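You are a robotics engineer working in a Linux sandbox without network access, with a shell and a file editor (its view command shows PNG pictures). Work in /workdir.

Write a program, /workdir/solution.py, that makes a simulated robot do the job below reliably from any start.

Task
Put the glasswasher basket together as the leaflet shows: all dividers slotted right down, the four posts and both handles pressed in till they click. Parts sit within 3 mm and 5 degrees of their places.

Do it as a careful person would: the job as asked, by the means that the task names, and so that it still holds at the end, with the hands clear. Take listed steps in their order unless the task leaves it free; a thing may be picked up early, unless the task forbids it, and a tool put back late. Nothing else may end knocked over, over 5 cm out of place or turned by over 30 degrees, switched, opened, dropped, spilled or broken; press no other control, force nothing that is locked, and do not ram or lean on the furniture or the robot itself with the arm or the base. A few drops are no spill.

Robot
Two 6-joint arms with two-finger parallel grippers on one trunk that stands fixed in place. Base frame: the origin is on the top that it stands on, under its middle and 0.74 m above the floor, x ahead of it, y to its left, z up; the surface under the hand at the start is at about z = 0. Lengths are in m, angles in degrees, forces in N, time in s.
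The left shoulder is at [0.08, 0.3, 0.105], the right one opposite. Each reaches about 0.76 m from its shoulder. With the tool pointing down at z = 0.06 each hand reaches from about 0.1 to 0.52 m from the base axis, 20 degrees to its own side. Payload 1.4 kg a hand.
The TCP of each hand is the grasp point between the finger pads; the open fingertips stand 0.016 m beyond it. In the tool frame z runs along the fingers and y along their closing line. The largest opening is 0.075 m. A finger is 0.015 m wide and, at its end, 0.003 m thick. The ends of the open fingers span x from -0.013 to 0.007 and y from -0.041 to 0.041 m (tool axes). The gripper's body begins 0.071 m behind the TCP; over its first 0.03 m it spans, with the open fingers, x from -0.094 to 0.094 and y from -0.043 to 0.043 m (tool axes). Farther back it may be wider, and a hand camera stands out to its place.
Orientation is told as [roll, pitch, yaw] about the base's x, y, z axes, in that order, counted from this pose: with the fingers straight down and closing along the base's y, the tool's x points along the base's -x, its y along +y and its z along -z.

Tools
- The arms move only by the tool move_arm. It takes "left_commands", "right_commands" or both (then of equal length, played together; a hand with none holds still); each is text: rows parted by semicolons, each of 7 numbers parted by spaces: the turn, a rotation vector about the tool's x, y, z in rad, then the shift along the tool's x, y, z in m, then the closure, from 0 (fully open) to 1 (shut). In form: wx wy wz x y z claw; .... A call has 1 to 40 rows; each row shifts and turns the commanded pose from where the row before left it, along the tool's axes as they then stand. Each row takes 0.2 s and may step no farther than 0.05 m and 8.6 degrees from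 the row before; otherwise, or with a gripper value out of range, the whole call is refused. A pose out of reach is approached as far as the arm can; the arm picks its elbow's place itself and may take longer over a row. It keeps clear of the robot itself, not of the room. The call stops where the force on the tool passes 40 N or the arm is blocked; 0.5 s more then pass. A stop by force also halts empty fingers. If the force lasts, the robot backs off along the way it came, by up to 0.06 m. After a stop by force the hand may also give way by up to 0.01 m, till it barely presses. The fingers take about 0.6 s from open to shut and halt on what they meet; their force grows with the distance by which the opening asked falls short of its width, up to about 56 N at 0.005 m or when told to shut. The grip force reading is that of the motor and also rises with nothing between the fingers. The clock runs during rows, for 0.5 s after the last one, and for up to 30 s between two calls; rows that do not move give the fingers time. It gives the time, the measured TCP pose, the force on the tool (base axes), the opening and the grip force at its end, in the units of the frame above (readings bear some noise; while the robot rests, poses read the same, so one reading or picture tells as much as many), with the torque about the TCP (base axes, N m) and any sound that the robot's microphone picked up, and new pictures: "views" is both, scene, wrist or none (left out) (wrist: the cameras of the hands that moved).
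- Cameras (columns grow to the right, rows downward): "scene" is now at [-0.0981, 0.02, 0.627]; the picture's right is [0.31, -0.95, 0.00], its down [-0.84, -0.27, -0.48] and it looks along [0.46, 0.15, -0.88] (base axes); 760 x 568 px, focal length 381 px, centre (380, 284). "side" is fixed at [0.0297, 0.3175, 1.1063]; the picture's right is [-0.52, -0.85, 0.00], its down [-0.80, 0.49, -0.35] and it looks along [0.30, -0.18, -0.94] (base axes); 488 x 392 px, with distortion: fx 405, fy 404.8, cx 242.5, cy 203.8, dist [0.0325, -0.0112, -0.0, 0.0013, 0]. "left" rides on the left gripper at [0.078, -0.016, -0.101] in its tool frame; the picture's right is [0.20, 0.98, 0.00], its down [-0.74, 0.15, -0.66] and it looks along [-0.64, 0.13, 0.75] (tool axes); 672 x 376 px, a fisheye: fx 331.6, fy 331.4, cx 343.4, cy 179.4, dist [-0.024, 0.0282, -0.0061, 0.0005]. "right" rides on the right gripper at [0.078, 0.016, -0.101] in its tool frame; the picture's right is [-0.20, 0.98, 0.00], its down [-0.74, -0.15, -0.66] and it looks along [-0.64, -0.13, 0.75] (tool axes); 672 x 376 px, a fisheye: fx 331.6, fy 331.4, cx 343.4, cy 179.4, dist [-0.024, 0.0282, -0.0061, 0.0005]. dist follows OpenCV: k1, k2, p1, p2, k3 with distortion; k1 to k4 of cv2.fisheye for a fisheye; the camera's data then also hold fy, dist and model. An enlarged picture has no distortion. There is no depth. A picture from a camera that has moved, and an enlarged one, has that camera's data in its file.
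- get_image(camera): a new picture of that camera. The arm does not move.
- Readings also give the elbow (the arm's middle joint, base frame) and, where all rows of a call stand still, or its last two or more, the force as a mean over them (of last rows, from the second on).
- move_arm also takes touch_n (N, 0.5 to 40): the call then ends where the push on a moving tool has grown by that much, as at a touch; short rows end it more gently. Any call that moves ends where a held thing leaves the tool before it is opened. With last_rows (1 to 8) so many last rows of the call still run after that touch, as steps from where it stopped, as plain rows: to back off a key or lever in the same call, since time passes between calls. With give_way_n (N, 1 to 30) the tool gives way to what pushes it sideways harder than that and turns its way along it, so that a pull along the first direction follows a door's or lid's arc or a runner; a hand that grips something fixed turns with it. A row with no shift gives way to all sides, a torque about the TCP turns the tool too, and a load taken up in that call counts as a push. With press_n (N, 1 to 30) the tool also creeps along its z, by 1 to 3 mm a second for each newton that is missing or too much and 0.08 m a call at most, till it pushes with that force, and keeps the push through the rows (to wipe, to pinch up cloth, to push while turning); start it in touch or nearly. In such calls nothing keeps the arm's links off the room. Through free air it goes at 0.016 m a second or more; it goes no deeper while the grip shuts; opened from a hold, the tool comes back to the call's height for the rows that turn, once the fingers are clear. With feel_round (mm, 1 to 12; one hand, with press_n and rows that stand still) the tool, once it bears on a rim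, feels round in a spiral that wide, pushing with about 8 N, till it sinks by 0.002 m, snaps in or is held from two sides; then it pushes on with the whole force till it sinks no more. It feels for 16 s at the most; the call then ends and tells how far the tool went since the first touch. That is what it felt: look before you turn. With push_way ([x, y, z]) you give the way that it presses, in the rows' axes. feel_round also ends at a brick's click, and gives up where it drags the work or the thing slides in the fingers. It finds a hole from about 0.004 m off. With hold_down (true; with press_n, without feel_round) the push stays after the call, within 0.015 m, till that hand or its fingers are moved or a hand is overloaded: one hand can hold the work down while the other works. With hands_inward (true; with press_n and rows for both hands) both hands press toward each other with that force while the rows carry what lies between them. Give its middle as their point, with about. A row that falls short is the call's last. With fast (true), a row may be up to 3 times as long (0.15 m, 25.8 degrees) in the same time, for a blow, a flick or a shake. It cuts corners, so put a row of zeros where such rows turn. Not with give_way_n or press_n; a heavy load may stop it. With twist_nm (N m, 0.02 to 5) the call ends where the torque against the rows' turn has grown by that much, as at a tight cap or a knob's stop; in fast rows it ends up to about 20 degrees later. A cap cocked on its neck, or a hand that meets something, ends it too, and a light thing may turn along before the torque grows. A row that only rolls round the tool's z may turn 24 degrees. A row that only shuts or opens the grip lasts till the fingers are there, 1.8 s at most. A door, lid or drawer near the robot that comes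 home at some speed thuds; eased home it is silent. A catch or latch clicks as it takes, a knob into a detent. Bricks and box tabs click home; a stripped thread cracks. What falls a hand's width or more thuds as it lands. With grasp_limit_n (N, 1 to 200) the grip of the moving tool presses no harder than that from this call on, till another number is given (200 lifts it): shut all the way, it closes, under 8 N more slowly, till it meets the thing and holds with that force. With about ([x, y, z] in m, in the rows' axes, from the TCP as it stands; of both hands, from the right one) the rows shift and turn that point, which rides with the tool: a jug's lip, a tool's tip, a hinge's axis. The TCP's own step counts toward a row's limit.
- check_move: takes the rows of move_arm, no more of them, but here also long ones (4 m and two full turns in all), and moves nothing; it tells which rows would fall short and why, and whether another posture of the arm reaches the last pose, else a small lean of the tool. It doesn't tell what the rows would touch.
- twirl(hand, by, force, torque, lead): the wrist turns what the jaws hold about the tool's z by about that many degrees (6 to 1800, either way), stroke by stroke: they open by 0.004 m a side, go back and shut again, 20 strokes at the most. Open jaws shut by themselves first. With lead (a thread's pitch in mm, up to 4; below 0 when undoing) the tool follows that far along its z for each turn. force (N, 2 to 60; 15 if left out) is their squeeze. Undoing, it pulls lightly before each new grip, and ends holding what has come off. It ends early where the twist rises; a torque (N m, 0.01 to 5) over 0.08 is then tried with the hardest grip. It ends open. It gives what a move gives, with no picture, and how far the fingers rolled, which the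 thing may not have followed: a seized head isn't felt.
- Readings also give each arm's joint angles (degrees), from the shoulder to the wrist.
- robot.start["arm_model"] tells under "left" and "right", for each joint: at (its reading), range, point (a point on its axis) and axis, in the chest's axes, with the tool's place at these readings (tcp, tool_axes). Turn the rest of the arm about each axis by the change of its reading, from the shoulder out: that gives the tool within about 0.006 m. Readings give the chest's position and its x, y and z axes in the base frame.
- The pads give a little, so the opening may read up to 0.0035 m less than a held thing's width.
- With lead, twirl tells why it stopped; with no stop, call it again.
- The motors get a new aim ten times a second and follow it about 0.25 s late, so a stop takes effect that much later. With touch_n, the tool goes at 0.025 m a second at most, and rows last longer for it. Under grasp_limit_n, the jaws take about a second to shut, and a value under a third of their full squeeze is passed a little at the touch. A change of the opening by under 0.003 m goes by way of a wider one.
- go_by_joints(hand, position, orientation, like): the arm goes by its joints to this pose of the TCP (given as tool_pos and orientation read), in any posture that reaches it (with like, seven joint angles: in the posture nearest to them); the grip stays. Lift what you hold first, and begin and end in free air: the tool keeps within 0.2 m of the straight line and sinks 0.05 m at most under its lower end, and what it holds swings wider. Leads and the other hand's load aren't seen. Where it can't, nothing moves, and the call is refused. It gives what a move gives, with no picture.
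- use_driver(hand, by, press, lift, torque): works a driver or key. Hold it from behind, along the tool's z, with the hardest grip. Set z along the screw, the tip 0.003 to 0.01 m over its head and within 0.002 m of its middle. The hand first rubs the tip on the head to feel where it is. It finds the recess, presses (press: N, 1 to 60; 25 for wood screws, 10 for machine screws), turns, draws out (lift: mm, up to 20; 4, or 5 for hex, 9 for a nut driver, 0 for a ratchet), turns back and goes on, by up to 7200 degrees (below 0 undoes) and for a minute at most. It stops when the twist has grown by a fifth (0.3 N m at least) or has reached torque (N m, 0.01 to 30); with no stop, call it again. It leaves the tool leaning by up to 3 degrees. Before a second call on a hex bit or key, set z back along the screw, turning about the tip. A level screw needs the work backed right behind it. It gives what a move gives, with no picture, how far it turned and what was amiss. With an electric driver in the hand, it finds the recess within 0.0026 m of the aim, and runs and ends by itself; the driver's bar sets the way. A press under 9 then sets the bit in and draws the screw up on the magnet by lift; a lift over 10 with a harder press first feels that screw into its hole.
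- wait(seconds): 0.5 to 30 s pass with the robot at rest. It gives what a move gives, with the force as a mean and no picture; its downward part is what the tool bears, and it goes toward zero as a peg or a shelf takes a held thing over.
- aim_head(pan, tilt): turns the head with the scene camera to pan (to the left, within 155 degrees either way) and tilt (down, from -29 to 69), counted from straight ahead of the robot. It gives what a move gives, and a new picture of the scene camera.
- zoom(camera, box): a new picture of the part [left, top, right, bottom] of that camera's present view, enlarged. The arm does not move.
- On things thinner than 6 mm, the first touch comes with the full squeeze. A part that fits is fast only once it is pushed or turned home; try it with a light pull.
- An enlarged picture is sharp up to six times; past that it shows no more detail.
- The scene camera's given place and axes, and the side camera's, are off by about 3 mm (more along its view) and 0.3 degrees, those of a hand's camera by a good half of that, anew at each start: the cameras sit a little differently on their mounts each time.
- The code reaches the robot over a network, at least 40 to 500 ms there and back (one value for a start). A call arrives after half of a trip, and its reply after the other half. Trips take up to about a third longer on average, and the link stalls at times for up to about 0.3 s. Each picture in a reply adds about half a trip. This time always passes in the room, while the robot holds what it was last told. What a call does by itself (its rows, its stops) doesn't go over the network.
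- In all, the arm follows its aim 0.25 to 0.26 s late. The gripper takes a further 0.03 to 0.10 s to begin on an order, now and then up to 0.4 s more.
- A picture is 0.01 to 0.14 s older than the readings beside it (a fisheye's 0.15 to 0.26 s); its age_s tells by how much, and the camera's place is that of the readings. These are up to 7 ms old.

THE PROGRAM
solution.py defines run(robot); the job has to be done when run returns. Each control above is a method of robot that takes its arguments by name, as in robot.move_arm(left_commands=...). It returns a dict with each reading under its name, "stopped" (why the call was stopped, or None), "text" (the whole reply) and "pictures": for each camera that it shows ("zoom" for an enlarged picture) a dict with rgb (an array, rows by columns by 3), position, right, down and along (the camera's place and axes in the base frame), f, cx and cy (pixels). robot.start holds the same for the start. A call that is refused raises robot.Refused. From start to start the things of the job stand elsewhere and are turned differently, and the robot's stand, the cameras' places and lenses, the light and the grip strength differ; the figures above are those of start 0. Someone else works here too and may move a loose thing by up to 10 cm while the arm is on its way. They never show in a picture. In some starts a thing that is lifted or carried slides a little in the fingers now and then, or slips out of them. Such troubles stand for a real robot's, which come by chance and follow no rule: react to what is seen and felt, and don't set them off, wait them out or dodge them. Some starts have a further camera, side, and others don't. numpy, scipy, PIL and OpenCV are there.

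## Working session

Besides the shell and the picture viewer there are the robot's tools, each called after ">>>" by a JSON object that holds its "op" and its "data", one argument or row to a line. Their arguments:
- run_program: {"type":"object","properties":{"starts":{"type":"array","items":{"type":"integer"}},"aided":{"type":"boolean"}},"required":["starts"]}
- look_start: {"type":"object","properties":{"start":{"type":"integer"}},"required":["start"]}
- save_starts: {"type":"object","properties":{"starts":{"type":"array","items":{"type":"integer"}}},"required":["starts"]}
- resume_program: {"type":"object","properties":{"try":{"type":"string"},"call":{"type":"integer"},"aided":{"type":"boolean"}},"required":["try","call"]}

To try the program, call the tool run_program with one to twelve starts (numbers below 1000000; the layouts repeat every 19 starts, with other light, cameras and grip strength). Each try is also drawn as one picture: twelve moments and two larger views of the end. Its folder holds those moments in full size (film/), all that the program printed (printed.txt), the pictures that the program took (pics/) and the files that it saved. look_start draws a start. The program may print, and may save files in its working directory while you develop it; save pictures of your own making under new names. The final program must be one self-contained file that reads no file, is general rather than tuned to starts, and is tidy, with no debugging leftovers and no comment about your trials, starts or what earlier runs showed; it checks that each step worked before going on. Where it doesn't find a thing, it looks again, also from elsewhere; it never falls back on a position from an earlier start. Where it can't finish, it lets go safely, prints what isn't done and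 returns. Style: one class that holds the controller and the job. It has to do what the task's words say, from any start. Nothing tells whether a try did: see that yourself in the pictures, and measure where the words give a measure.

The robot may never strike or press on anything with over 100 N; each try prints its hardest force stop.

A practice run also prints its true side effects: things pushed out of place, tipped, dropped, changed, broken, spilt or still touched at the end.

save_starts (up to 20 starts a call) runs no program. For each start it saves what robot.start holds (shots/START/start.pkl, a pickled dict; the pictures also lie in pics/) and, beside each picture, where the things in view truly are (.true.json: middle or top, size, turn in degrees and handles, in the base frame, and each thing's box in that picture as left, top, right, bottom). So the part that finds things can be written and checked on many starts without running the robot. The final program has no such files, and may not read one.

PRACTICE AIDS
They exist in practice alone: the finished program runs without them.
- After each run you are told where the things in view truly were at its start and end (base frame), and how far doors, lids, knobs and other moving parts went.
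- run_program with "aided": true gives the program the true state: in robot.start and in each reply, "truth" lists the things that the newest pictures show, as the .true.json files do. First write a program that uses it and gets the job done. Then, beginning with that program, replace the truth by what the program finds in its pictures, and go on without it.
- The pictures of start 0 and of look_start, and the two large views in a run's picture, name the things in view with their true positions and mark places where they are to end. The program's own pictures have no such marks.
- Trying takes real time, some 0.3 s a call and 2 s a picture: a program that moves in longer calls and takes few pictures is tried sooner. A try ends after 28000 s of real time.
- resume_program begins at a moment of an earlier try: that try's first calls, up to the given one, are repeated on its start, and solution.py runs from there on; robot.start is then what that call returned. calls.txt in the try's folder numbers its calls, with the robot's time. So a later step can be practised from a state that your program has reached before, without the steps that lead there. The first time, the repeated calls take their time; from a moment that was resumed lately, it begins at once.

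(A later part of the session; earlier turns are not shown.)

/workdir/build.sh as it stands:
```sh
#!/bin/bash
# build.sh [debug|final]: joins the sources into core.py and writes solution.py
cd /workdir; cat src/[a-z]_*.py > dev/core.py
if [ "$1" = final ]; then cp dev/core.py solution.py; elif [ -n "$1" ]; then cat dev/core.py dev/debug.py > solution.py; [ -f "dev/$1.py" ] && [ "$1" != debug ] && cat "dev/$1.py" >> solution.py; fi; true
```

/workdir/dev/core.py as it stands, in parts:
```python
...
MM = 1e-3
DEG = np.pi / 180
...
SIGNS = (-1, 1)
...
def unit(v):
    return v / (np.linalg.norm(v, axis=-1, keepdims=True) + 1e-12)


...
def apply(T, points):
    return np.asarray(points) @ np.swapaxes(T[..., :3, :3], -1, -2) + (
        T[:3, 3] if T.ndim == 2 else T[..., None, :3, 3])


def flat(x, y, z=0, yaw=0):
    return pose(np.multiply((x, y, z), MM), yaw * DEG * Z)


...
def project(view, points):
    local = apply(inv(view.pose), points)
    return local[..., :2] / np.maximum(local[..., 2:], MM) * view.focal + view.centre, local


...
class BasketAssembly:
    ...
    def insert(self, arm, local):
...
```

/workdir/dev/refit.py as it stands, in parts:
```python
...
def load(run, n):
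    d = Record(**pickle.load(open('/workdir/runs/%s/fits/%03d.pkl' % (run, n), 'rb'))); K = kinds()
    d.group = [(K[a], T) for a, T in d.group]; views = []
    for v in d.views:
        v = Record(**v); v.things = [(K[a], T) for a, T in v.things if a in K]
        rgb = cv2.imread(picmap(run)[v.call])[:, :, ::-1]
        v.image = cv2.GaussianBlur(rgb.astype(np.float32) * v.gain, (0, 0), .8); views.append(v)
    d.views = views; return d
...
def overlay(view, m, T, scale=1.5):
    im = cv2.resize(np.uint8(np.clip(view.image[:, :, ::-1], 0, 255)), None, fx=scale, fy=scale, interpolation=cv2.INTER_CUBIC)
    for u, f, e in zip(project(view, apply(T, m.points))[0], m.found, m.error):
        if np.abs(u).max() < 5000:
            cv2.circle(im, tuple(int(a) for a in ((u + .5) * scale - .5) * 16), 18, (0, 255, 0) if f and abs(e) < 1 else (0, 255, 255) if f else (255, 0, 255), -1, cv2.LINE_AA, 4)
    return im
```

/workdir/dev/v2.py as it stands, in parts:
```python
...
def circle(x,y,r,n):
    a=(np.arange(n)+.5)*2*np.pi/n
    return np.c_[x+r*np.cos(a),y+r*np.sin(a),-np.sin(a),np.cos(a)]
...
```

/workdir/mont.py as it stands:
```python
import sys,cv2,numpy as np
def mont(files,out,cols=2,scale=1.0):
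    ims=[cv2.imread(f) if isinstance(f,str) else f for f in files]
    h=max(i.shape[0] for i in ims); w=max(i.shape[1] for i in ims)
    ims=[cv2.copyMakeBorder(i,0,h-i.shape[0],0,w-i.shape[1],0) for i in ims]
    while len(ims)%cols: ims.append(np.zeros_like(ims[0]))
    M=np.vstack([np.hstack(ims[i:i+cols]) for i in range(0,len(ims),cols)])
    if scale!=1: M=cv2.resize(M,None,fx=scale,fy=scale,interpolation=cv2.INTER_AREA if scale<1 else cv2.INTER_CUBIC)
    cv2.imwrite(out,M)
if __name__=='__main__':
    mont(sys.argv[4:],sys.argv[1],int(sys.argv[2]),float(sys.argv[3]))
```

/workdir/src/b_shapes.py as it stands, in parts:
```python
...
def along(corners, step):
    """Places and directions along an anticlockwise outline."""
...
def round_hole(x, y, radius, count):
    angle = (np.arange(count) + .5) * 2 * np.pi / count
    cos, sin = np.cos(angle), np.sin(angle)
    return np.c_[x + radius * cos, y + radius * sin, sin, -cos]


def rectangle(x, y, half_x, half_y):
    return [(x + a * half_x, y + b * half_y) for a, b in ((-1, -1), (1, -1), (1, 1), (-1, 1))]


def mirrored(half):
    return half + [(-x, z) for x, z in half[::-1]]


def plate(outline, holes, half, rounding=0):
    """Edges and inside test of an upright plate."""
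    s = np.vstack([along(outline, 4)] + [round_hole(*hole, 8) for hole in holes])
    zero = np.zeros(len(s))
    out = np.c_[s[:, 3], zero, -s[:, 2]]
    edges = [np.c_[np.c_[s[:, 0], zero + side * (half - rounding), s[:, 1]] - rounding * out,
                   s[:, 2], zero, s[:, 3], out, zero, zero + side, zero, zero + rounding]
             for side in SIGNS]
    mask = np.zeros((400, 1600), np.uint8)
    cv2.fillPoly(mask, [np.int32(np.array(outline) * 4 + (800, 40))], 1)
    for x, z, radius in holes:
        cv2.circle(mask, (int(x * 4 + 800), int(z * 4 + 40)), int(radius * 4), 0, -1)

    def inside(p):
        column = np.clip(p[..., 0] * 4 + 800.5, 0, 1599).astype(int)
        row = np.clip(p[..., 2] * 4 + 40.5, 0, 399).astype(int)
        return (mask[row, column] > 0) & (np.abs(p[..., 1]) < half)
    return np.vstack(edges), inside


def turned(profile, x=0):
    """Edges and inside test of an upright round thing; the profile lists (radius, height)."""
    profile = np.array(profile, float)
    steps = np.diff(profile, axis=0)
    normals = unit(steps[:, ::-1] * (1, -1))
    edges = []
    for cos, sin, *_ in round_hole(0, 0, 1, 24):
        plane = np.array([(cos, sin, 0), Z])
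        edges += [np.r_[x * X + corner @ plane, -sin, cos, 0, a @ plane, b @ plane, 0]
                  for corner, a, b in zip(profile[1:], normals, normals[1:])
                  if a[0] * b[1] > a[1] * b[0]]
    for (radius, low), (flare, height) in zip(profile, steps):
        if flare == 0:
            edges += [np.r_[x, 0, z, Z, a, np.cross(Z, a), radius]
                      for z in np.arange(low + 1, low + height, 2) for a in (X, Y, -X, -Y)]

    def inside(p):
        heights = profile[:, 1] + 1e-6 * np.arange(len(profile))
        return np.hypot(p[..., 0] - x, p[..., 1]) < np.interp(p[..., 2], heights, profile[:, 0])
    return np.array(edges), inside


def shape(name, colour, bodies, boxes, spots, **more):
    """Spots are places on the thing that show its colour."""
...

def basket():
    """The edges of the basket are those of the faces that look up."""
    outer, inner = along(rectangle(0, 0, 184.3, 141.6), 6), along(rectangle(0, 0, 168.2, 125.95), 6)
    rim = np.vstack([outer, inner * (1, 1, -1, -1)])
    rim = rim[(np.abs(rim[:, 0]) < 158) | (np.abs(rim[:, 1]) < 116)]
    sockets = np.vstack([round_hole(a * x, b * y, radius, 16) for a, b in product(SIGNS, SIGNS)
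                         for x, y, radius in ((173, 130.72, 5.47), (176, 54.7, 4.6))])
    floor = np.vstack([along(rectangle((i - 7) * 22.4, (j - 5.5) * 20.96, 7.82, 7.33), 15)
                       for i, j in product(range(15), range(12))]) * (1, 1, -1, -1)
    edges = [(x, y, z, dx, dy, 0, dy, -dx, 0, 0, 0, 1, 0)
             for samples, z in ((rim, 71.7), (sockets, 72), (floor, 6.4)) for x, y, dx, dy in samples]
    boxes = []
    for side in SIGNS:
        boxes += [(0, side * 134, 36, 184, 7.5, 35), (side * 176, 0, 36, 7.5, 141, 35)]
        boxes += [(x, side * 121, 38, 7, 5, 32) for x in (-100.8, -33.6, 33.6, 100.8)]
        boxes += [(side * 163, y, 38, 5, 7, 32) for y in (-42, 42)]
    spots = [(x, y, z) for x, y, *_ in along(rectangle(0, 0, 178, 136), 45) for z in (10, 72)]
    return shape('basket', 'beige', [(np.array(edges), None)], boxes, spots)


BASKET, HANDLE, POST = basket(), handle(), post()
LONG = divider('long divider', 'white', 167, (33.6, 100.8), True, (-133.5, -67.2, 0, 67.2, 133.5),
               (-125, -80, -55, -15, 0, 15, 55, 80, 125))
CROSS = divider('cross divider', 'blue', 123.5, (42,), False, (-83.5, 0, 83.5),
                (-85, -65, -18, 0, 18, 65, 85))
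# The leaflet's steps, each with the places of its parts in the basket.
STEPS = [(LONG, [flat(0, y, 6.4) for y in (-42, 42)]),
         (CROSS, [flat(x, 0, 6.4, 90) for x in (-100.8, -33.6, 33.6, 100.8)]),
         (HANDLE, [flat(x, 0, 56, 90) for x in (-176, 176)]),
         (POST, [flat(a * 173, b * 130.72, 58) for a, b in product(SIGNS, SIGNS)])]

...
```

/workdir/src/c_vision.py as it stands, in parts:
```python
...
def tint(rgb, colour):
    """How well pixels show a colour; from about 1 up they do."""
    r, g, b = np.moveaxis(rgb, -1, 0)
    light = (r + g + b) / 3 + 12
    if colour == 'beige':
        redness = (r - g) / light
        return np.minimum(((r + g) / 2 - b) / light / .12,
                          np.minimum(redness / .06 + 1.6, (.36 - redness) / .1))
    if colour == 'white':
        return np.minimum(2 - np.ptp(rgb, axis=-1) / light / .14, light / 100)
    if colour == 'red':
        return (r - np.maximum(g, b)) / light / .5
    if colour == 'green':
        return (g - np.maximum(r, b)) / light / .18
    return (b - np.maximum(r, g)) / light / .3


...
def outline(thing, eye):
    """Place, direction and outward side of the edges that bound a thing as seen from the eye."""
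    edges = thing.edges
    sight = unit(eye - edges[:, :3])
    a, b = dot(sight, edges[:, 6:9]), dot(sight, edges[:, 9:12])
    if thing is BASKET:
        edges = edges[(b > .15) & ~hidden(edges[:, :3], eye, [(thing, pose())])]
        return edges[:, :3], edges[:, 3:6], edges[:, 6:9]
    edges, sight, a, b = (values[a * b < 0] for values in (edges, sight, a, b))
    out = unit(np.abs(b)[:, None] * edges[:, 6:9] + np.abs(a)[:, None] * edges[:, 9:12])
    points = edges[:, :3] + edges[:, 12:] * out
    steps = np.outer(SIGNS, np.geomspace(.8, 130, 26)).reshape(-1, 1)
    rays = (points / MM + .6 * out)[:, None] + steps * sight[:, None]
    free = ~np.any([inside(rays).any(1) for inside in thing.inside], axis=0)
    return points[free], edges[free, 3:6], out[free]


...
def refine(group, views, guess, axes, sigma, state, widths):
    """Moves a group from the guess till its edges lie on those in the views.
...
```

View /tmp/m.png

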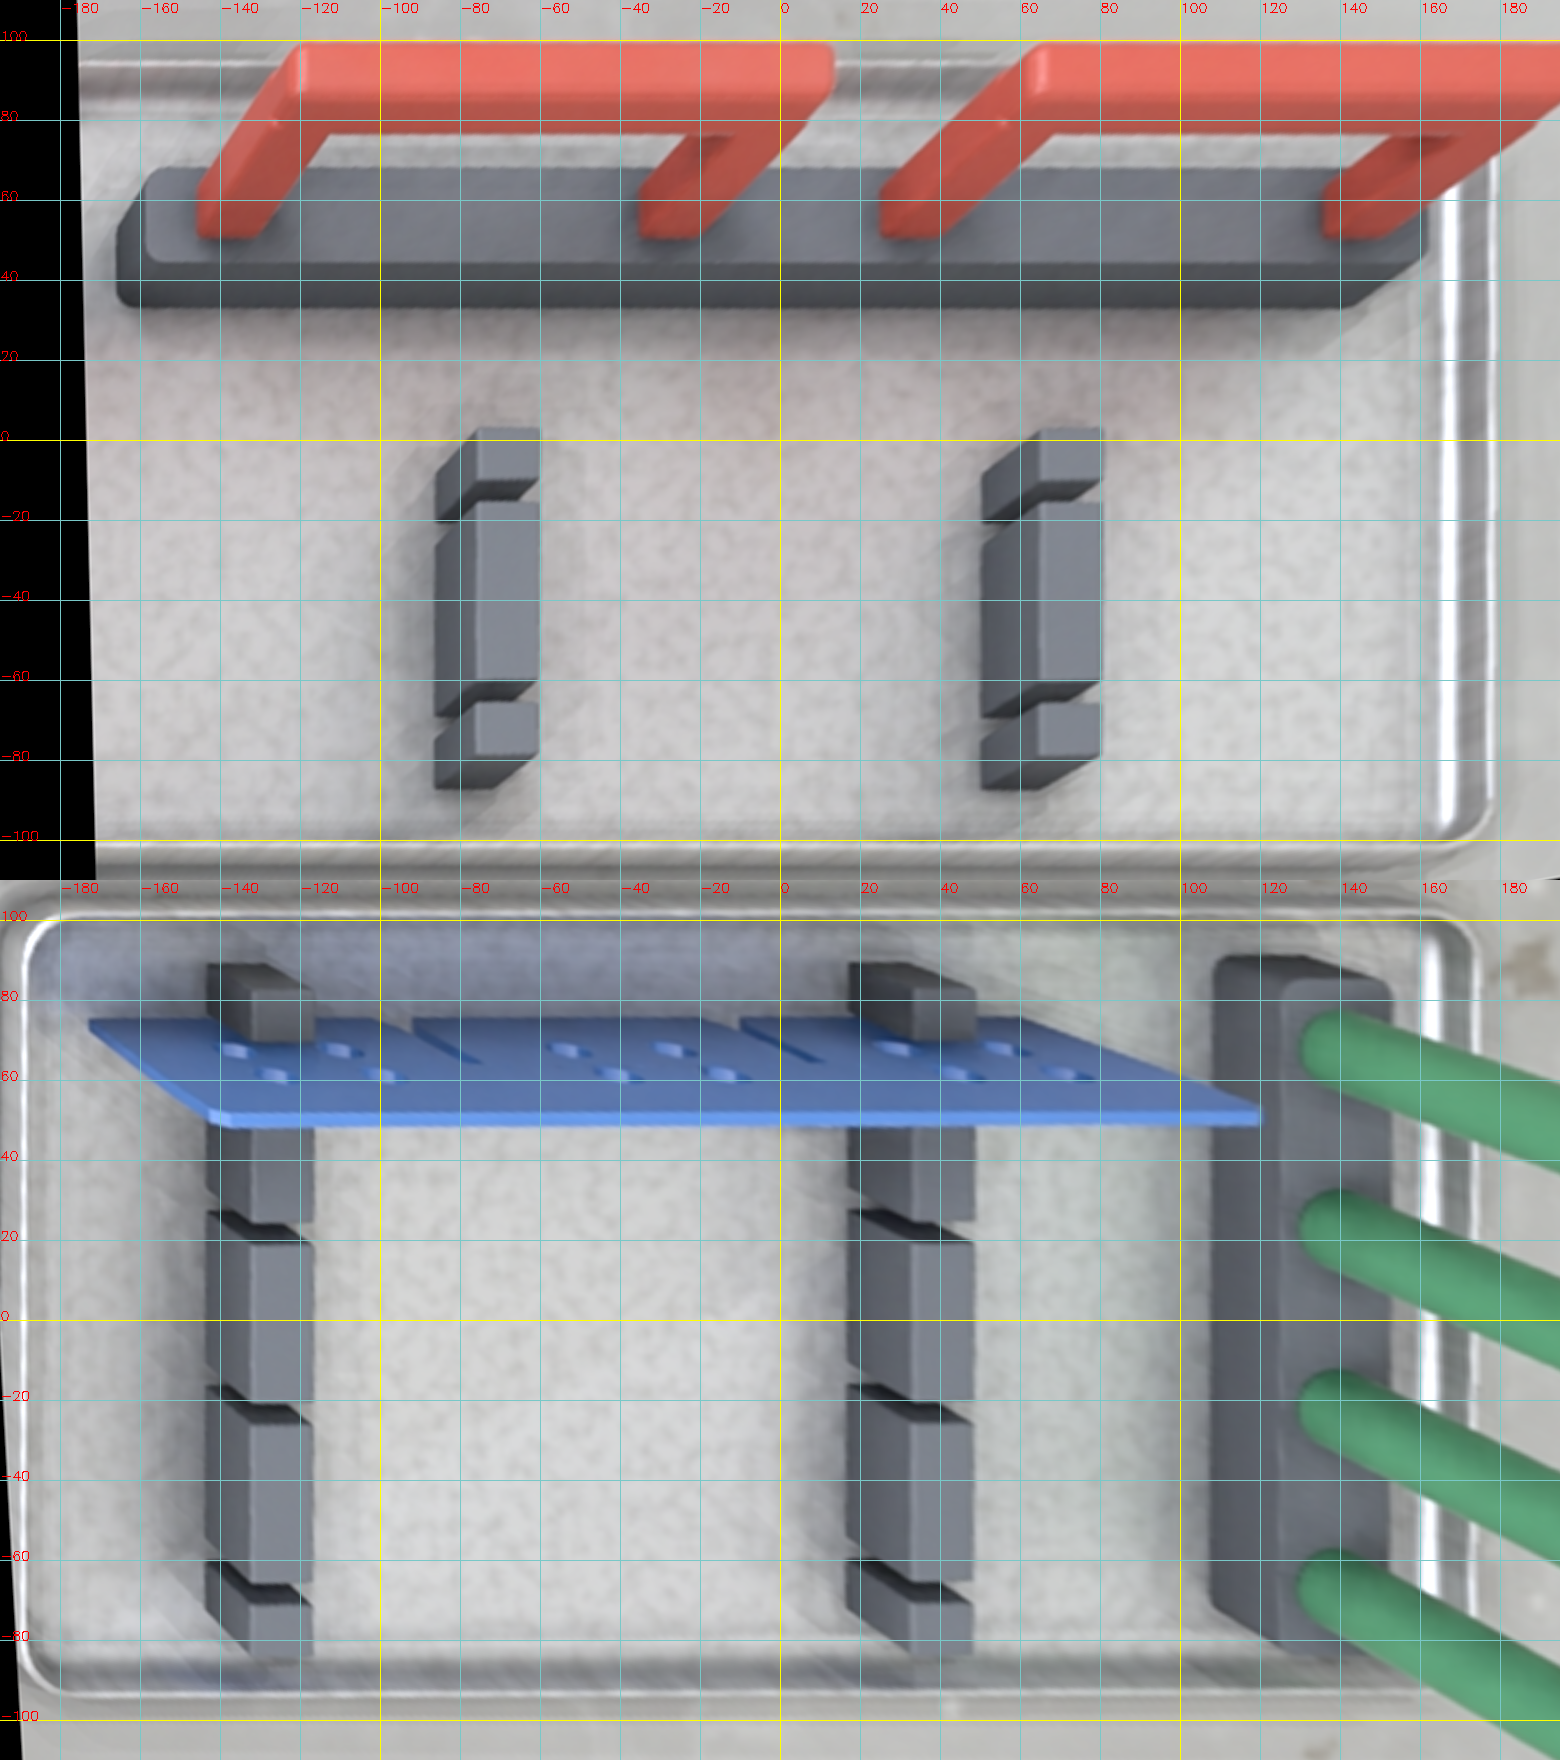

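```bash
cd /workdir && python3 - <<'E'
s=open('src/b_shapes.py').read()
old=s[s.index('def plate('):s.index('def turned(')]
new='''def plate(outline, holes, half, rounding=0):
    """Edges and inside test of an upright plate."""
    def lifted(flat_vectors):
        return flat_vectors[:, :1] * X + flat_vectors[:, 1:2] * Z

    samples = np.vstack([along(outline, 4)] + [round_hole(*hole, 8) for hole in holes])
    places, ways = lifted(samples), lifted(samples[:, 2:])
    edges = [np.r_[place + side * (half - rounding) * Y - rounding * out, way, out, side * Y, rounding]
             for place, way, out in zip(places, ways, np.cross(Y, ways)) for side in SIGNS]
    corners = lifted(np.array(outline))
    normals = np.cross(Y, unit(np.roll(corners, -1, 0) - corners))
    edges += [np.r_[corner + y * Y - rounding * (a + b), Y, a, b, rounding]
              for corner, a, b in zip(corners, np.roll(normals, 1, 0), normals) if np.cross(b, a)[1] > 0
              for y in np.linspace(-half, half, int(half / 2) + 4)[1:-1]]
    mask = np.zeros((400, 1600), np.uint8)
    cv2.fillPoly(mask, [np.int32(np.array(outline) * 4 + (800, 40))], 1)
    for x, z, radius in holes:
        cv2.circle(mask, (int(x * 4 + 800), int(z * 4 + 40)), int(radius * 4), 0, -1)

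    def inside(p):
        column = np.clip(p[..., 0] * 4 + 800.5, 0, 1599).astype(int)
        row = np.clip(p[..., 2] * 4 + 40.5, 0, 399).astype(int)
        return (mask[row, column] > 0) & (np.abs(p[..., 1]) < half)
    return np.array(edges), inside


'''
s=s.replace(old,new)
s=s.replace('''def basket():''','''def rack(half_length, half_width, top, slots=()):
    """A dark bar in a pan, with slots or holes for the parts."""
    ends = [-half_length, *(slot + side * 2.6 for slot in slots for side in SIGNS), half_length]
    boxes = [((a + b) / 2, 0, top / 2 + 2, (b - a) / 2, half_width, top / 2 - 2)
             for a, b in zip(ends[::2], ends[1::2])]
    bodies = [plate(rectangle(x, z, half_x, half_z), [], half_y) for x, _, z, half_x, half_y, half_z in boxes]
    return shape('rack', 'dark', bodies, boxes, [(x, 0, top) for x in np.linspace(-.9, .9, 4) * half_length])


def basket():''')
open('src/b_shapes.py','w').write(s)
s=open('src/c_vision.py').read()
s=s.replace('''    if colour == 'red':''','''    if colour == 'dark':
        return np.minimum(2 - light / 130, 2 - np.ptp(rgb, axis=-1) / light / .3)
    if colour == 'red':''')
open('src/c_vision.py','w').write(s)
E
./build.sh; cat > dev/ba.py <<'E'
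from refit import *
P0=dict(bz=54,bx=63,by=7,br=1.5,l0=47.5,l1=62,ly=6.3,lr=1.5,lz=16,pr=4.3,pt=3.2,ph=2,
        qr=10,qs=14,qt=84,qn=5,qm=3.8,qp=5.2,
        hl=160,hw=12,ht=22,hy=55,cx=70,cy=-40,cl=40,cw=8,ct=24,
        px=139,pl=84,pw=14,pz=20,d0=-125,d1=40,dl=83,CX=-43,PX=140,HX=85,HY=55,
        CH=123.5,CT=2.7,CC=3,LH=167,LT=2.7,hole=5,pitch=45)
def build(p):
    p=Record(**p)
    pin=[(0,0),(p.pt,0),(p.pr,p.ph),(p.pr,p.lz),(0,p.lz)]
    bodies=[plate(rectangle(0,(66+p.bz)/2,p.bx,(66-p.bz)/2),[],p.by,p.br)]+[turned(pin,s*54.7) for s in SIGNS]+[plate(rectangle(s*(p.l0+p.l1)/2,(p.lz+60)/2,(p.l1-p.l0)/2,(60-p.lz)/2),[],p.ly,p.lr) for s in SIGNS]
    H=shape('handle','red',bodies,HANDLE.boxes/MM,HANDLE.spots/MM)
    Q=shape('post','green',[turned([(0,0),(4,0),(p.qp,2),(p.qp,p.qs),(p.qr,p.qs),(p.qr,p.qt),(p.qn,p.qt),(p.qm,92),(0,92)])],POST.boxes/MM,POST.spots/MM)
    def div(name,colour,half,taper,slots,up,cells):
        notch = [(-5.5, 0), (-2.4, 7), (-2.4, 30), (2.4, 30), (2.4, 7), (5.5, 0)]
        cuts = [(slot + x, z) for slot in slots for x, z in notch]
        end = [(half - taper, 0), (half, 60-p.CC), (half - p.CC, 60)]
        o = end + [(x, 60 - z) for x, z in cuts[::-1]] if up else cuts + end
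        return shape(name,colour,[plate(mirrored(o),[(c+x,z,p.hole) for c in cells for x in (-13,13) for z in (22,38)],2)],[(0,0,30,half,2,30)],[(0,0,0)])
    L=div('long divider','white',p.LH,p.LT,(33.6,100.8),True,(-133.5,-67.2,0,67.2,133.5)); C=div('cross divider','blue',p.CH,p.CT,(42,),False,(-83.5,0,83.5))
    row=np.array([-1.5,-.5,.5,1.5])*p.pitch
    c1=rack(p.cl,p.cw,p.ct,(-25,25)); c2=rack(p.dl,p.cw,p.ct,row)
    racks=[[(rack(p.hl,p.hw,p.ht),flat(0,p.hy))]+[(c1,flat(s*p.cx,p.cy,0,90)) for s in SIGNS],
           [(rack(p.pl,p.pw,p.pz),flat(p.px,0,0,90))]+[(c2,flat(x,0,0,90)) for x in (p.d0,p.d1)]]
    return {k.name:k for k in (H,Q,L,C)},racks,p
def regroup(d,model):
    K,racks,p=model; g=[]
    if len(d.group)==1: return [(K[d.group[0][0].name],d.group[0][1])]
    for k,T in d.group:
        T=T.copy()
        if k.name=='cross divider': T[0,3]=p.CX*MM; T[1,3]*=p.pitch/45
        if k.name=='post': T[0,3]=p.PX*MM; T[1,3]*=p.pitch/45
        if k.name=='handle': T[0,3]=np.sign(T[0,3])*p.HX*MM; T[1,3]=p.HY*MM
        g.append((K[k.name],T))
    return g+racks[d.group[-1][0].name=='post']
def score(d,model,widths=(2,1.5,1.5)):
    g=regroup(d,model)
    r=refine(g,d.views,d.T,d.T,np.r_[[1*DEG]*3,[3*MM]*3],np.zeros(6),widths); d.r=r
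    e=np.concatenate([np.where(m.found,np.abs(m.error),9) for m in r.matches])
    return np.mean(1/(1+(e/.8)**2))
if __name__=='__main__':
    which=sys.argv[1]; P=dict(P0)
    if os.path.exists('/tmp/P.json'): P.update(json.load(open('/tmp/P.json')))
    sets={'A':[('010_start3',n) for n in (4,9,25,26,104,105,106,109,124,151,154)]+[('010_start1',n) for n in (4,9,22,23,125,126)]+[('010_start17',n) for n in (3,24,25)],
          'B':[('010_start3',n) for n in (5,40,53,54,70,72,84,85)]+[('010_start1',n) for n in (5,43,56,57,84,85,86)]+[('010_start17',4)]}
    names={'A':'bz bx by br l0 l1 ly lr lz pr pt ph hl hw ht hy cx cy cl cw ct HX HY LH LT CC hole'.split(),'B':'qr qs qt qn qm px pl pw pz d0 d1 dl cw ct CX PX CH CT CC pitch'.split()}[which]
    D=[load(*a) for a in sets[which]]; m=build(P)
    for d in D: d.T=d.result; score(d,m,(5,3,2,1.5)); d.T=d.r.pose
    total=lambda P:(lambda m:np.mean([score(d,m) for d in D]))(build(P))
    best=total(P); print(best,flush=True)
    for step in (1,.5,.3):
        for n in names:
            for sg in (1,-1):
                moved=False
                while True:
                    Q=dict(P); Q[n]=round(P[n]+sg*step*(.2 if n=='pitch' else 1),2); v=total(Q)
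                    if v>best+3e-4: best,P,moved=v,Q,True
                    else: break
                if moved: break
        total(P)
        for d in D: d.T=d.r.pose
        best=total(P); print(step,round(best,3),{n:P[n] for n in names},flush=True)
    json.dump({n:P[n] for n in names},open('/tmp/P%s.json'%which,'w'))
    for a,d in zip(sets[which],D): print(a,round(d.r.quality,2),d.r.qualities,d.T[:3,3]*1e3)
E
cd dev; export OMP_NUM_THREADS=1 OPENBLAS_NUM_THREADS=1; (timeout 560 python3 ba.py A > /tmp/A.txt 2>&1 & timeout 560 python3 ba.py B > /tmp/B.txt 2>&1; wait); cat /tmp/A.txt /tmp/B.txt
```

```text
0.5552760017082173
1 0.713 {'bz': 53, 'bx': 62, 'by': 6, 'br': 3.5, 'l0': 46.5, 'l1': 63, 'ly': 6.3, 'lr': 3.5, 'lz': 15, 'pr': 4.3, 'pt': 1.2, 'ph': 8, 'hl': 161, 'hw': 12, 'ht': 21, 'hy': 55, 'cx': 70, 'cy': -40, 'cl': 41, 'cw': 7, 'ct': 24, 'HX': 88, 'HY': 55, 'LH': 167, 'LT': 2.7, 'CC': 3, 'hole': 6}
0.5 0.754 {'bz': 52.5, 'bx': 61.0, 'by': 6, 'br': 3.5, 'l0': 47.0, 'l1': 63, 'ly': 6.3, 'lr': 3.0, 'lz': 15, 'pr': 4.3, 'pt': 1.2, 'ph': 8.5, 'hl': 161, 'hw': 12, 'ht': 21.5, 'hy': 55, 'cx': 70, 'cy': -40, 'cl': 41, 'cw': 7.5, 'ct': 24, 'HX': 87.0, 'HY': 55, 'LH': 167.5, 'LT': 2.7, 'CC': 3, 'hole': 6}
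0.3 0.766 {'bz': 52.5, 'bx': 60.7, 'by': 6, 'br': 4.1, 'l0': 47.0, 'l1': 62.7, 'ly': 6.3, 'lr': 3.0, 'lz': 15, 'pr': 3.7, 'pt': 1.2, 'ph': 8.8, 'hl': 161, 'hw': 12, 'ht': 21.5, 'hy': 55, 'cx': 70.3, 'cy': -40.3, 'cl': 41, 'cw': 7.5, 'ct': 24, 'HX': 87.0, 'HY': 55, 'LH': 167.5, 'LT': 2.7, 'CC': 3, 'hole': 5.7}
('010_start3', 4) 0.83 [0.91 0.83 0.08 0.08 0.9  0.97 1.  ] [360.82 351.39  -6.01]
('010_start3', 9) 0.85 [0.97 0.7  0.   0.   0.95 0.   1.  ] [353.1  340.58  -5.04]
('010_start3', 25) 0.84 [0.9  0.08 0.08 0.91 0.94 1.  ] [361.08 351.58  -6.36]
('010_start3', 26) 0.86 [0.89 0.25 0.05 0.99 0.   0.94] [357.47 349.4    0.56]
('010_start3', 104) 0.83 [0.04 0.07 0.93 0.97 0.99] [360.06 350.26  -5.61]
('010_start3', 105) 0.87 [0.72 0.62 1.   0.   0.98] [362.36 346.67  -0.84]
('010_start3', 106) 0.86 [0.36 0.62 0.98 1.   1.  ] [356.94 345.67   2.69]
('010_start3', 109) 0.85 [0.85] [109.01  27.57  94.35]
('010_start3', 124) 0.92 [0.92] [111.79  20.56  73.02]
('010_start3', 151) 0.82 [0.82] [111.24  21.38  74.32]
('010_start3', 154) 0.92 [0.92] [110.95  20.62  72.72]
('010_start1', 4) 0.83 [0.85 0.86 0.08 0.11 0.92 0.97 1.  ] [351.88 361.63  -5.77]
('010_start1', 9) 0.71 [0.63 0.65 0.   0.13 0.94 0.   0.89] [343.16 355.47  -4.8 ]
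('010_start1', 22) 0.84 [0.88 0.04 0.07 0.93 0.98 0.98] [351.8  361.62  -5.88]
('010_start1', 23) 0.75 [0.83 0.   0.   0.91 0.   0.76] [351.74 365.02   0.4 ]
('010_start1', 125) 0.83 [0.08 0.11 0.93 1.   0.97] [350.9  361.64  -4.92]
('010_start1', 126) 0.89 [0.64 0.71 1.   0.   0.97] [353.71 364.47  -2.78]
('010_start17', 3) 0.85 [0.9  0.88 0.04 0.07 0.91 1.   1.  ] [398.11 409.96  -6.04]
('010_start17', 24) 0.86 [0.94 0.08 0.07 0.92 0.98 0.96] [398.42 413.74  -6.6 ]
('010_start17', 25) 0.82 [0.79 0.11 0.1  0.97 0.   0.92] [393.81 415.88   0.52]
0.6798194069218669
1 0.74 {'qr': 10, 'qs': 15, 'qt': 85, 'qn': 6, 'qm': 3.8, 'px': 140, 'pl': 85, 'pw': 14, 'pz': 21, 'd0': -125, 'd1': 40, 'dl': 83, 'cw': 8, 'ct': 23, 'CX': -44, 'PX': 140, 'CH': 123.5, 'CT': 3.7, 'CC': 3, 'pitch': 45.2}
0.5 0.759 {'qr': 10, 'qs': 15.5, 'qt': 85, 'qn': 6.5, 'qm': 3.8, 'px': 140, 'pl': 85, 'pw': 14, 'pz': 21.5, 'd0': -125.5, 'd1': 40, 'dl': 83.5, 'cw': 8, 'ct': 23, 'CX': -43.5, 'PX': 140, 'CH': 123.5, 'CT': 3.7, 'CC': 3, 'pitch': 45.2}
0.3 0.767 {'qr': 10, 'qs': 15.5, 'qt': 85, 'qn': 7.1, 'qm': 3.8, 'px': 140, 'pl': 85, 'pw': 14, 'pz': 21.5, 'd0': -125.5, 'd1': 40, 'dl': 83.8, 'cw': 8, 'ct': 23.3, 'CX': -43.5, 'PX': 140.3, 'CH': 123.8, 'CT': 3.7, 'CC': 3, 'pitch': 45.26}
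('010_start3', 5) 0.92 [0.95 0.98 0.99 0.99 0.83 0.84 0.82 0.83 0.94 0.95 0.98] [ 406.14 -346.28   -6.55]
('010_start3', 40) 0.79 [0.91 0.95 0.87 0.86 0.72 0.59 0.32 0.81 0.98 0.   0.78] [ 402.16 -343.9    -4.41]
('010_start3', 53) 0.92 [0.95 0.99 0.99 0.83 0.83 0.84 0.82 0.93 0.95 1.  ] [ 405.97 -346.16   -6.42]
('010_start3', 54) 0.85 [0.95 0.99 0.84 0.81 0.35 0.8  0.83 0.85 0.   0.88] [ 402.68 -347.68   -2.28]
('010_start3', 70) 0.91 [0.99 1.   0.84 0.84 0.84 0.84 0.96 0.93 0.98] [ 405.66 -346.13   -6.01]
('010_start3', 72) 0.79 [0.97 0.62 0.   0.72 0.71 0.   0.9  0.   0.84] [ 406.02 -345.44    0.18]
('010_start3', 84) 0.9 [0.99 0.83 0.84 0.83 0.83 0.92 0.95 0.97] [ 405.55 -346.09   -5.9 ]
('010_start3', 85) 0.8 [0.99 0.55 0.   0.69 0.81 0.92 0.   0.86] [ 402.71 -347.07    0.51]
('010_start1', 5) 0.9 [0.92 0.96 0.98 0.99 0.84 0.85 0.81 0.82 0.87 0.89 0.93] [ 330.59 -354.02   -6.79]
('010_start1', 43) 0.82 [0.82 0.95 0.96 0.8  0.43 0.75 0.83 0.95 0.88 0.   0.85] [ 327.3  -335.21   -8.35]
('010_start1', 56) 0.91 [0.97 0.99 0.98 0.85 0.84 0.83 0.81 0.89 0.88 0.94] [ 330.47 -354.13   -6.58]
('010_start1', 57) 0.83 [0.92 0.88 0.96 0.72 0.82 0.41 0.82 0.81 0.   0.87] [ 326.66 -356.01   -0.21]
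('010_start1', 84) 0.89 [0.99 0.84 0.84 0.83 0.83 0.89 0.9  0.98] [ 330.12 -354.28   -6.15]
('010_start1', 85) 0.84 [0.98 0.   0.68 0.84 0.52 0.83 0.   0.93] [ 329.18 -351.48   -0.98]
('010_start1', 86) 0.84 [0.96 0.   0.72 0.71 0.   0.96 0.   0.88] [ 326.86 -353.28    2.48]
('010_start17', 4) 0.9 [0.91 0.98 0.99 0.99 0.82 0.83 0.83 0.82 0.87 0.85 0.88] [ 374.33 -276.21   -6.98]
```

```bash
cd /workdir && python3 - <<'E'
s=open('src/c_vision.py').read()
s=s.replace("rays = (points / MM + .6 * out)[:, None]","rays = (points / MM + (.6 + .45 * edges[:, 12:] / MM) * out)[:, None]")
open('src/c_vision.py','w').write(s)
s=open('src/b_shapes.py').read()
s=s.replace("rectangle(0, 0, 184.3, 141.6), 6), along(rectangle(0, 0, 168.2, 125.95)","rectangle(0, 0, 185.2, 142.5), 6), along(rectangle(0, 0, 169.1, 126.6)")
s=s.replace("((173, 130.72, 5.47), (176, 54.7, 4.6))","((174, 131.5, 5.5), (177, 55, 4.6))")
s=s.replace("(i - 7) * 22.4, (j - 5.5) * 20.96, 7.82, 7.33","(i - 7) * 22.53, (j - 5.5) * 21.08, 7.87, 7.37")
s=s.replace("((rim, 71.7), (sockets, 72), (floor, 6.4))","((rim, 71.7), (sockets, 72), (floor, 6))")
s=s.replace("(0, side * 134, 36, 184, 7.5, 35), (side * 176, 0, 36, 7.5, 141, 35)","(0, side * 134.5, 36, 184.5, 7.5, 35), (side * 177, 0, 36, 7.5, 142, 35)")
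s=s.replace("(x, side * 121, 38, 7, 5, 32) for x in (-100.8, -33.6, 33.6, 100.8)","(x, side * 122, 38, 7, 5, 32) for x in CROSS_LINES").replace("(side * 163, y, 38, 5, 7, 32) for y in (-42, 42)","(side * 164, y, 38, 5, 7, 32) for y in LONG_LINES")
s=s.replace("BASKET, HANDLE, POST = basket()","LONG_LINES, CROSS_LINES = (-42.2, 42.2), (-101.4, -33.8, 33.8, 101.4)\nBASKET, HANDLE, POST = basket()")
s=s.replace("167, (33.6, 100.8), True, (-133.5, -67.2, 0, 67.2, 133.5)","167, CROSS_LINES[2:], True, (-134.2, -67.6, 0, 67.6, 134.2)").replace("123.5, (42,), False","123, LONG_LINES[1:], False")
s=s.replace("flat(0, y, 6.4) for y in (-42, 42)","flat(0, y, 6) for y in LONG_LINES").replace("flat(x, 0, 6.4, 90) for x in (-100.8, -33.6, 33.6, 100.8)","flat(x, 0, 6, 90) for x in CROSS_LINES").replace("for x in (-176, 176)","for x in (-177, 177)").replace("a * 173, b * 130.72","a * 174, b * 131.5").replace("54.7","55")
open('src/b_shapes.py','w').write(s)
s=open('dev/ba.py').read()
s=s.replace("s*54.7","s*55").replace("(33.6,100.8),True,(-133.5,-67.2,0,67.2,133.5)","(33.8,101.4),True,(-p.LC,-67.6,0,67.6,p.LC)").replace("(42,),False,(-83.5,0,83.5)","(42.2,),False,(-p.XC,0,p.XC)").replace("CH=123.5","LC=134.2,XC=83.5,CH=123")
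s=s.replace("'bz bx by br l0 l1 ly lr lz pr pt ph hl hw ht hy cx cy cl cw ct HX HY LH LT CC hole'","'bz bx by br l0 l1 ly lr lz pr pt ph hl hw ht cl cw ct LT CC hole LC'").replace("'qr qs qt qn qm px pl pw pz d0 d1 dl cw ct CX PX CH CT CC pitch'","'qr qs qt qn qm px pl pw pz d0 d1 dl cw ct CX CH CT CC XC'").replace("px=139","px=140")
s=s.replace("best=total(P); print(step","best=total(P); print(step")
open('dev/ba.py','w').write(s)
E
./build.sh; cd dev; export OMP_NUM_THREADS=1 OPENBLAS_NUM_THREADS=1; (timeout 560 python3 ba.py A > /tmp/A.txt 2>&1 & timeout 560 python3 ba.py B > /tmp/B.txt 2>&1; wait); head -16 /tmp/A.txt; head -9 /tmp/B.txt
```

```text
0.5350483445580829
1 0.641 {'bz': 53, 'bx': 62, 'by': 6, 'br': 1.5, 'l0': 46.5, 'l1': 63, 'ly': 6.3, 'lr': 1.5, 'lz': 16, 'pr': 4.3, 'pt': 4.2, 'ph': 11, 'hl': 160, 'hw': 12, 'ht': 22, 'cl': 41, 'cw': 8, 'ct': 24, 'LT': 2.7, 'CC': 2, 'hole': 6, 'LC': 134.2}
0.5 0.697 {'bz': 51.0, 'bx': 61.5, 'by': 6, 'br': 1.5, 'l0': 47.0, 'l1': 63, 'ly': 6.3, 'lr': 1.0, 'lz': 16, 'pr': 4.3, 'pt': 4.2, 'ph': 11, 'hl': 160, 'hw': 12, 'ht': 21.5, 'cl': 41, 'cw': 7.5, 'ct': 24, 'LT': 2.2, 'CC': 2, 'hole': 6, 'LC': 134.2}
0.3 0.7 {'bz': 51.0, 'bx': 61.5, 'by': 6, 'br': 1.5, 'l0': 47.0, 'l1': 63, 'ly': 6.3, 'lr': 1.0, 'lz': 16, 'pr': 4.0, 'pt': 4.5, 'ph': 11, 'hl': 160, 'hw': 12, 'ht': 21.5, 'cl': 40.7, 'cw': 7.5, 'ct': 24, 'LT': 2.2, 'CC': 2, 'hole': 5.7, 'LC': 134.2}
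('010_start3', 4) 0.86 [0.92 0.86 0.7  0.78 0.95 0.97 1.  ] [359.81 350.73  -5.05]
('010_start3', 9) 0.82 [0.97 0.69 0.57 0.6  0.93 0.   1.  ] [352.86 340.39  -4.84]
('010_start3', 25) 0.89 [0.93 0.77 0.79 0.94 0.98 0.98] [359.68 350.57  -4.85]
('010_start3', 26) 0.85 [0.84 0.84 0.63 1.   0.   0.98] [357.28 349.31   0.63]
('010_start3', 104) 0.88 [0.76 0.77 0.95 1.   1.  ] [359.11 349.38  -4.46]
('010_start3', 105) 0.89 [0.82 0.79 1.   0.   0.98] [361.68 346.69  -0.97]
('010_start3', 106) 0.77 [0.4  0.7  0.98 1.   0.99] [356.42 345.64   2.92]
('010_start3', 109) 0.6 [0.6] [109.07  27.93  96.61]
('010_start3', 124) 0.67 [0.67] [112.23  20.83  73.09]
('010_start3', 151) 0.69 [0.69] [111.77  21.66  74.19]
('010_start3', 154) 0.65 [0.65] [111.41  20.82  72.93]
('010_start1', 4) 0.85 [0.88 0.84 0.74 0.79 0.93 1.   0.97] [350.99 360.96  -4.87]
0.6902865640626479
1 0.732 {'qr': 10, 'qs': 16, 'qt': 85, 'qn': 7, 'qm': 3.8, 'px': 140, 'pl': 85, 'pw': 14, 'pz': 22, 'd0': -125, 'd1': 40, 'dl': 83, 'cw': 8, 'ct': 23, 'CX': -43, 'CH': 123, 'CT': 2.7, 'CC': 3, 'XC': 83.5}
0.5 0.746 {'qr': 10, 'qs': 15.5, 'qt': 85, 'qn': 7, 'qm': 3.8, 'px': 140, 'pl': 85, 'pw': 13.5, 'pz': 22, 'd0': -125, 'd1': 40.5, 'dl': 83.5, 'cw': 8, 'ct': 23, 'CX': -43, 'CH': 123, 'CT': 3.2, 'CC': 3, 'XC': 83.5}
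0.3 0.748 {'qr': 10, 'qs': 15.8, 'qt': 85, 'qn': 7, 'qm': 3.8, 'px': 140, 'pl': 85, 'pw': 13.5, 'pz': 22, 'd0': -124.7, 'd1': 40.5, 'dl': 83.5, 'cw': 8, 'ct': 23, 'CX': -43, 'CH': 123, 'CT': 3.2, 'CC': 2.7, 'XC': 83.8}
('010_start3', 5) 0.91 [0.93 0.99 1.   0.99 0.81 0.83 0.81 0.83 0.88 0.97 0.99] [ 403.64 -344.83   -3.98]
('010_start3', 40) 0.78 [0.85 0.96 0.81 0.79 0.71 0.61 0.31 0.8  1.   0.   0.82] [ 401.05 -343.87   -3.77]
('010_start3', 53) 0.91 [0.94 1.   1.   0.82 0.84 0.83 0.8  0.83 0.95 1.  ] [ 403.52 -344.71   -3.9 ]
('010_start3', 54) 0.84 [0.87 0.99 0.82 0.81 0.35 0.78 0.82 0.85 0.   0.88] [ 401.56 -347.83   -1.65]
('010_start3', 70) 0.9 [1.   1.   0.82 0.83 0.82 0.84 0.89 0.92 0.97] [ 403.08 -344.6    -3.34]
```

```bash
cd /workdir && python3 - <<'E'
import cv2, glob, numpy as np
best=[]
for f in sorted(glob.glob('runs/007_start17/pics/*zoom.png')):
    im=cv2.imread(f).astype(int); b,g,r=im.transpose(2,0,1)
    red=((r-np.maximum(g,b))>50).mean(); green=((g-np.maximum(r,b))>25).mean()
    best.append((f,red,green))
print([(f[-12:-9],round(r,3)) for f,r,g in best if r>.015]); print([(f[-12:-9],round(g,3)) for f,r,g in best if g>.015])
E
```

```text
[('006', np.float64(0.027)), ('010', np.float64(0.021)), ('061', np.float64(0.024)), ('062', np.float64(0.06)), ('063', np.float64(0.083))]
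[('084', np.float64(0.034)), ('085', np.float64(0.015))]
```

```bash
cd /workdir && python3 mont.py /tmp/m.png 3 0.85 runs/007_start17/pics/062_zoom.png runs/007_start17/pics/063_zoom.png runs/007_start17/pics/084_zoom.png
```

```text
(no output)
```

View /tmp/m.png

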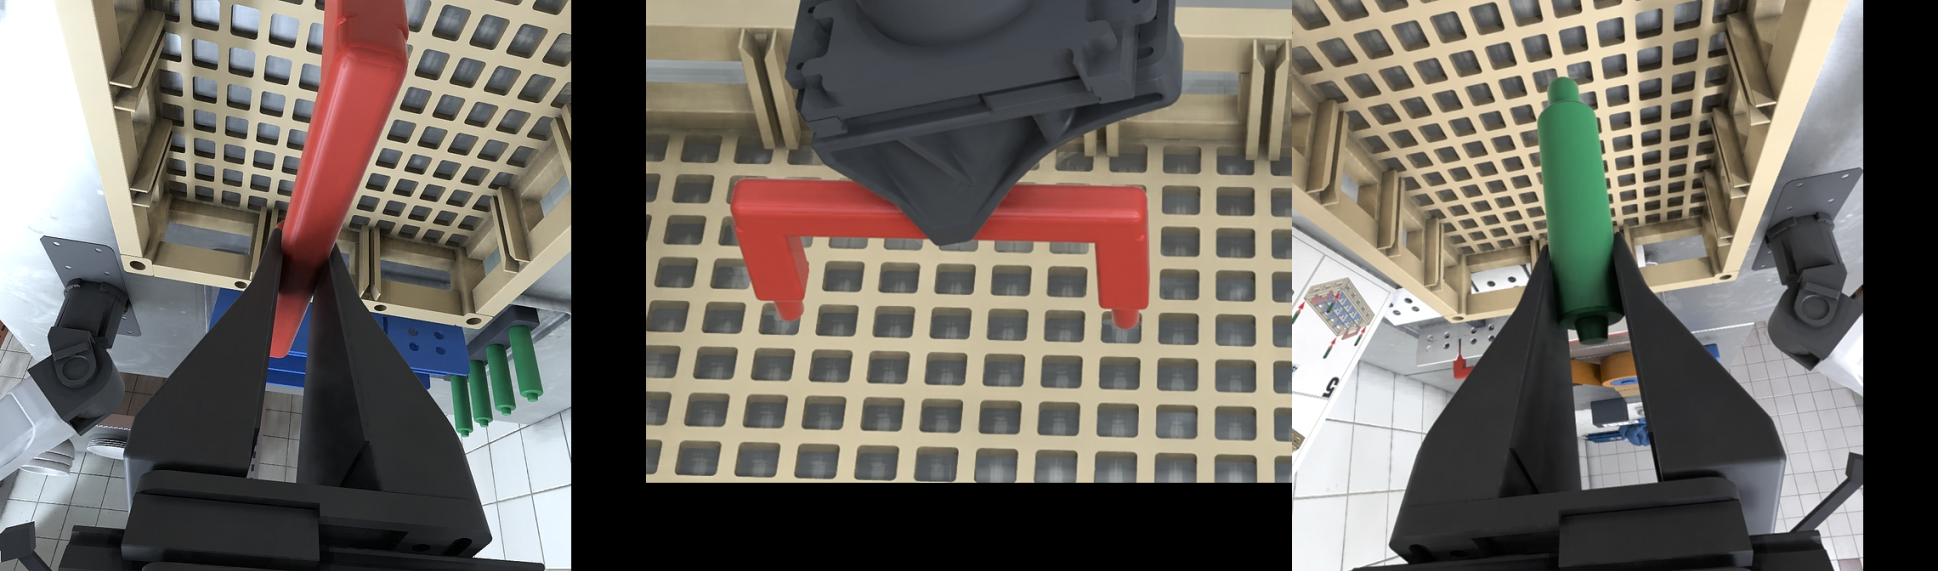

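```bash
cd /workdir/dev && export OMP_NUM_THREADS=1 && cat > /tmp/g.py <<'E'
import sys; sys.path.insert(0,'/workdir/dev')
from ba import *
P=dict(P0); P.update(json.load(open('/tmp/PA.json'))); P.update(json.load(open('/tmp/PB.json')))
P.update(ct=24,cw=8,ht=22,pr=4.3,pt=3.2,ph=2)
D=[load(*a) for a in [('010_start3',n) for n in (104,105,106,109,124,151,154)]+[('010_start1',n) for n in (125,126)]+[('011_start3',n) for n in (3,9,15,21)]]
print([d.group[0][0].name for d in D])
for d in D: d.T=d.result
def ev(**k):
    Q=dict(P); Q.update(k); m=build(Q); out=[]
    for d in D:
        score(d,m,(4,2,1.5,1.5)); e=np.concatenate([np.where(x.found,np.abs(x.error),9)[x.owner<max(1,len(d.group))] for x in d.r.matches]); out.append((np.sum(1/(1+(e/.8)**2)),len(e)))
    out=np.array(out); print(k,round(out[:,0].sum()),int(out[:,1].sum()),round((out[:,0]/out[:,1]).mean(),3),flush=True)
ev()
for br,lr,bz in product((2,3,4),(1,2,3),(52,)): ev(by=7,ly=7,bx=63,l0=47,l1=63,br=br,lr=lr,bz=bz)
for by,br,lr in product((6.5,6),(2,3),(1,2)): ev(by=by,ly=by,bx=63,l0=47,l1=63,br=br,lr=lr,bz=52)
E
python3 /tmp/g.py
```

```text
['handle', 'handle', 'handle', 'handle', 'handle', 'handle', 'handle', 'handle', 'handle', 'handle', 'handle', 'handle', 'handle']
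{} 1337 2470 0.529
{'by': 7, 'ly': 7, 'bx': 63, 'l0': 47, 'l1': 63, 'br': 2, 'lr': 1, 'bz': 52} 1064 2525 0.426
{'by': 7, 'ly': 7, 'bx': 63, 'l0': 47, 'l1': 63, 'br': 2, 'lr': 2, 'bz': 52} 1220 2546 0.479
{'by': 7, 'ly': 7, 'bx': 63, 'l0': 47, 'l1': 63, 'br': 2, 'lr': 3, 'bz': 52} 1233 2606 0.475
{'by': 7, 'ly': 7, 'bx': 63, 'l0': 47, 'l1': 63, 'br': 3, 'lr': 1, 'bz': 52} 1207 2547 0.469
{'by': 7, 'ly': 7, 'bx': 63, 'l0': 47, 'l1': 63, 'br': 3, 'lr': 2, 'bz': 52} 1336 2575 0.513
{'by': 7, 'ly': 7, 'bx': 63, 'l0': 47, 'l1': 63, 'br': 3, 'lr': 3, 'bz': 52} 1357 2624 0.51
{'by': 7, 'ly': 7, 'bx': 63, 'l0': 47, 'l1': 63, 'br': 4, 'lr': 1, 'bz': 52} 1201 2560 0.47
{'by': 7, 'ly': 7, 'bx': 63, 'l0': 47, 'l1': 63, 'br': 4, 'lr': 2, 'bz': 52} 1364 2580 0.524
{'by': 7, 'ly': 7, 'bx': 63, 'l0': 47, 'l1': 63, 'br': 4, 'lr': 3, 'bz': 52} 1338 2634 0.505
{'by': 6.5, 'ly': 6.5, 'bx': 63, 'l0': 47, 'l1': 63, 'br': 2, 'lr': 1, 'bz': 52} 1289 2572 0.495
{'by': 6.5, 'ly': 6.5, 'bx': 63, 'l0': 47, 'l1': 63, 'br': 2, 'lr': 2, 'bz': 52} 1295 2587 0.492
{'by': 6.5, 'ly': 6.5, 'bx': 63, 'l0': 47, 'l1': 63, 'br': 3, 'lr': 1, 'bz': 52} 1289 2578 0.497
{'by': 6.5, 'ly': 6.5, 'bx': 63, 'l0': 47, 'l1': 63, 'br': 3, 'lr': 2, 'bz': 52} 1269 2588 0.486
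{'by': 6, 'ly': 6, 'bx': 63, 'l0': 47, 'l1': 63, 'br': 2, 'lr': 1, 'bz': 52} 1235 2594 0.473
{'by': 6, 'ly': 6, 'bx': 63, 'l0': 47, 'l1': 63, 'br': 2, 'lr': 2, 'bz': 52} 1204 2616 0.465
{'by': 6, 'ly': 6, 'bx': 63, 'l0': 47, 'l1': 63, 'br': 3, 'lr': 1, 'bz': 52} 1200 2602 0.458
{'by': 6, 'ly': 6, 'bx': 63, 'l0': 47, 'l1': 63, 'br': 3, 'lr': 2, 'bz': 52} 1132 2628 0.434
```

```bash
cd /workdir/dev && export OMP_NUM_THREADS=1 && cat > /tmp/g2.py <<'E'
import sys; sys.path.insert(0,'/workdir/dev')
from ba import *
P=dict(P0); P.update(json.load(open('/tmp/PA.json'))); P.update(json.load(open('/tmp/PB.json')))
P.update(ct=24,cw=8,ht=22,pr=4.3,pt=3.2,ph=2,by=7,ly=7,bx=63,l0=47,l1=63,br=3,lr=2,bz=52)
m=build(P); ims=[]
for a in [('010_start3',104),('011_start3',9)]:
    d=load(*a); d.T=d.result; score(d,m,(4,2,1.5,1.5))
    for v,x in zip(d.views,d.r.matches):
        u=project(v,apply(d.r.pose,x.points[x.owner<len(d.group)]))[0]; lo=np.maximum(u.min(0)-15,0); hi=u.max(0)+15
        s=min(900/(hi-lo)); im=overlay(v,x,d.r.pose,s); lo,hi=np.int32(lo*s),np.int32(hi*s); im=im[lo[1]:hi[1],lo[0]:hi[0]]
        ims.append(cv2.copyMakeBorder(im,0,max(0,902-len(im)),0,4,0))
cv2.imwrite('/tmp/m.png',np.hstack(ims))
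E
python3 /tmp/g2.py
```

```text
(no output)
```

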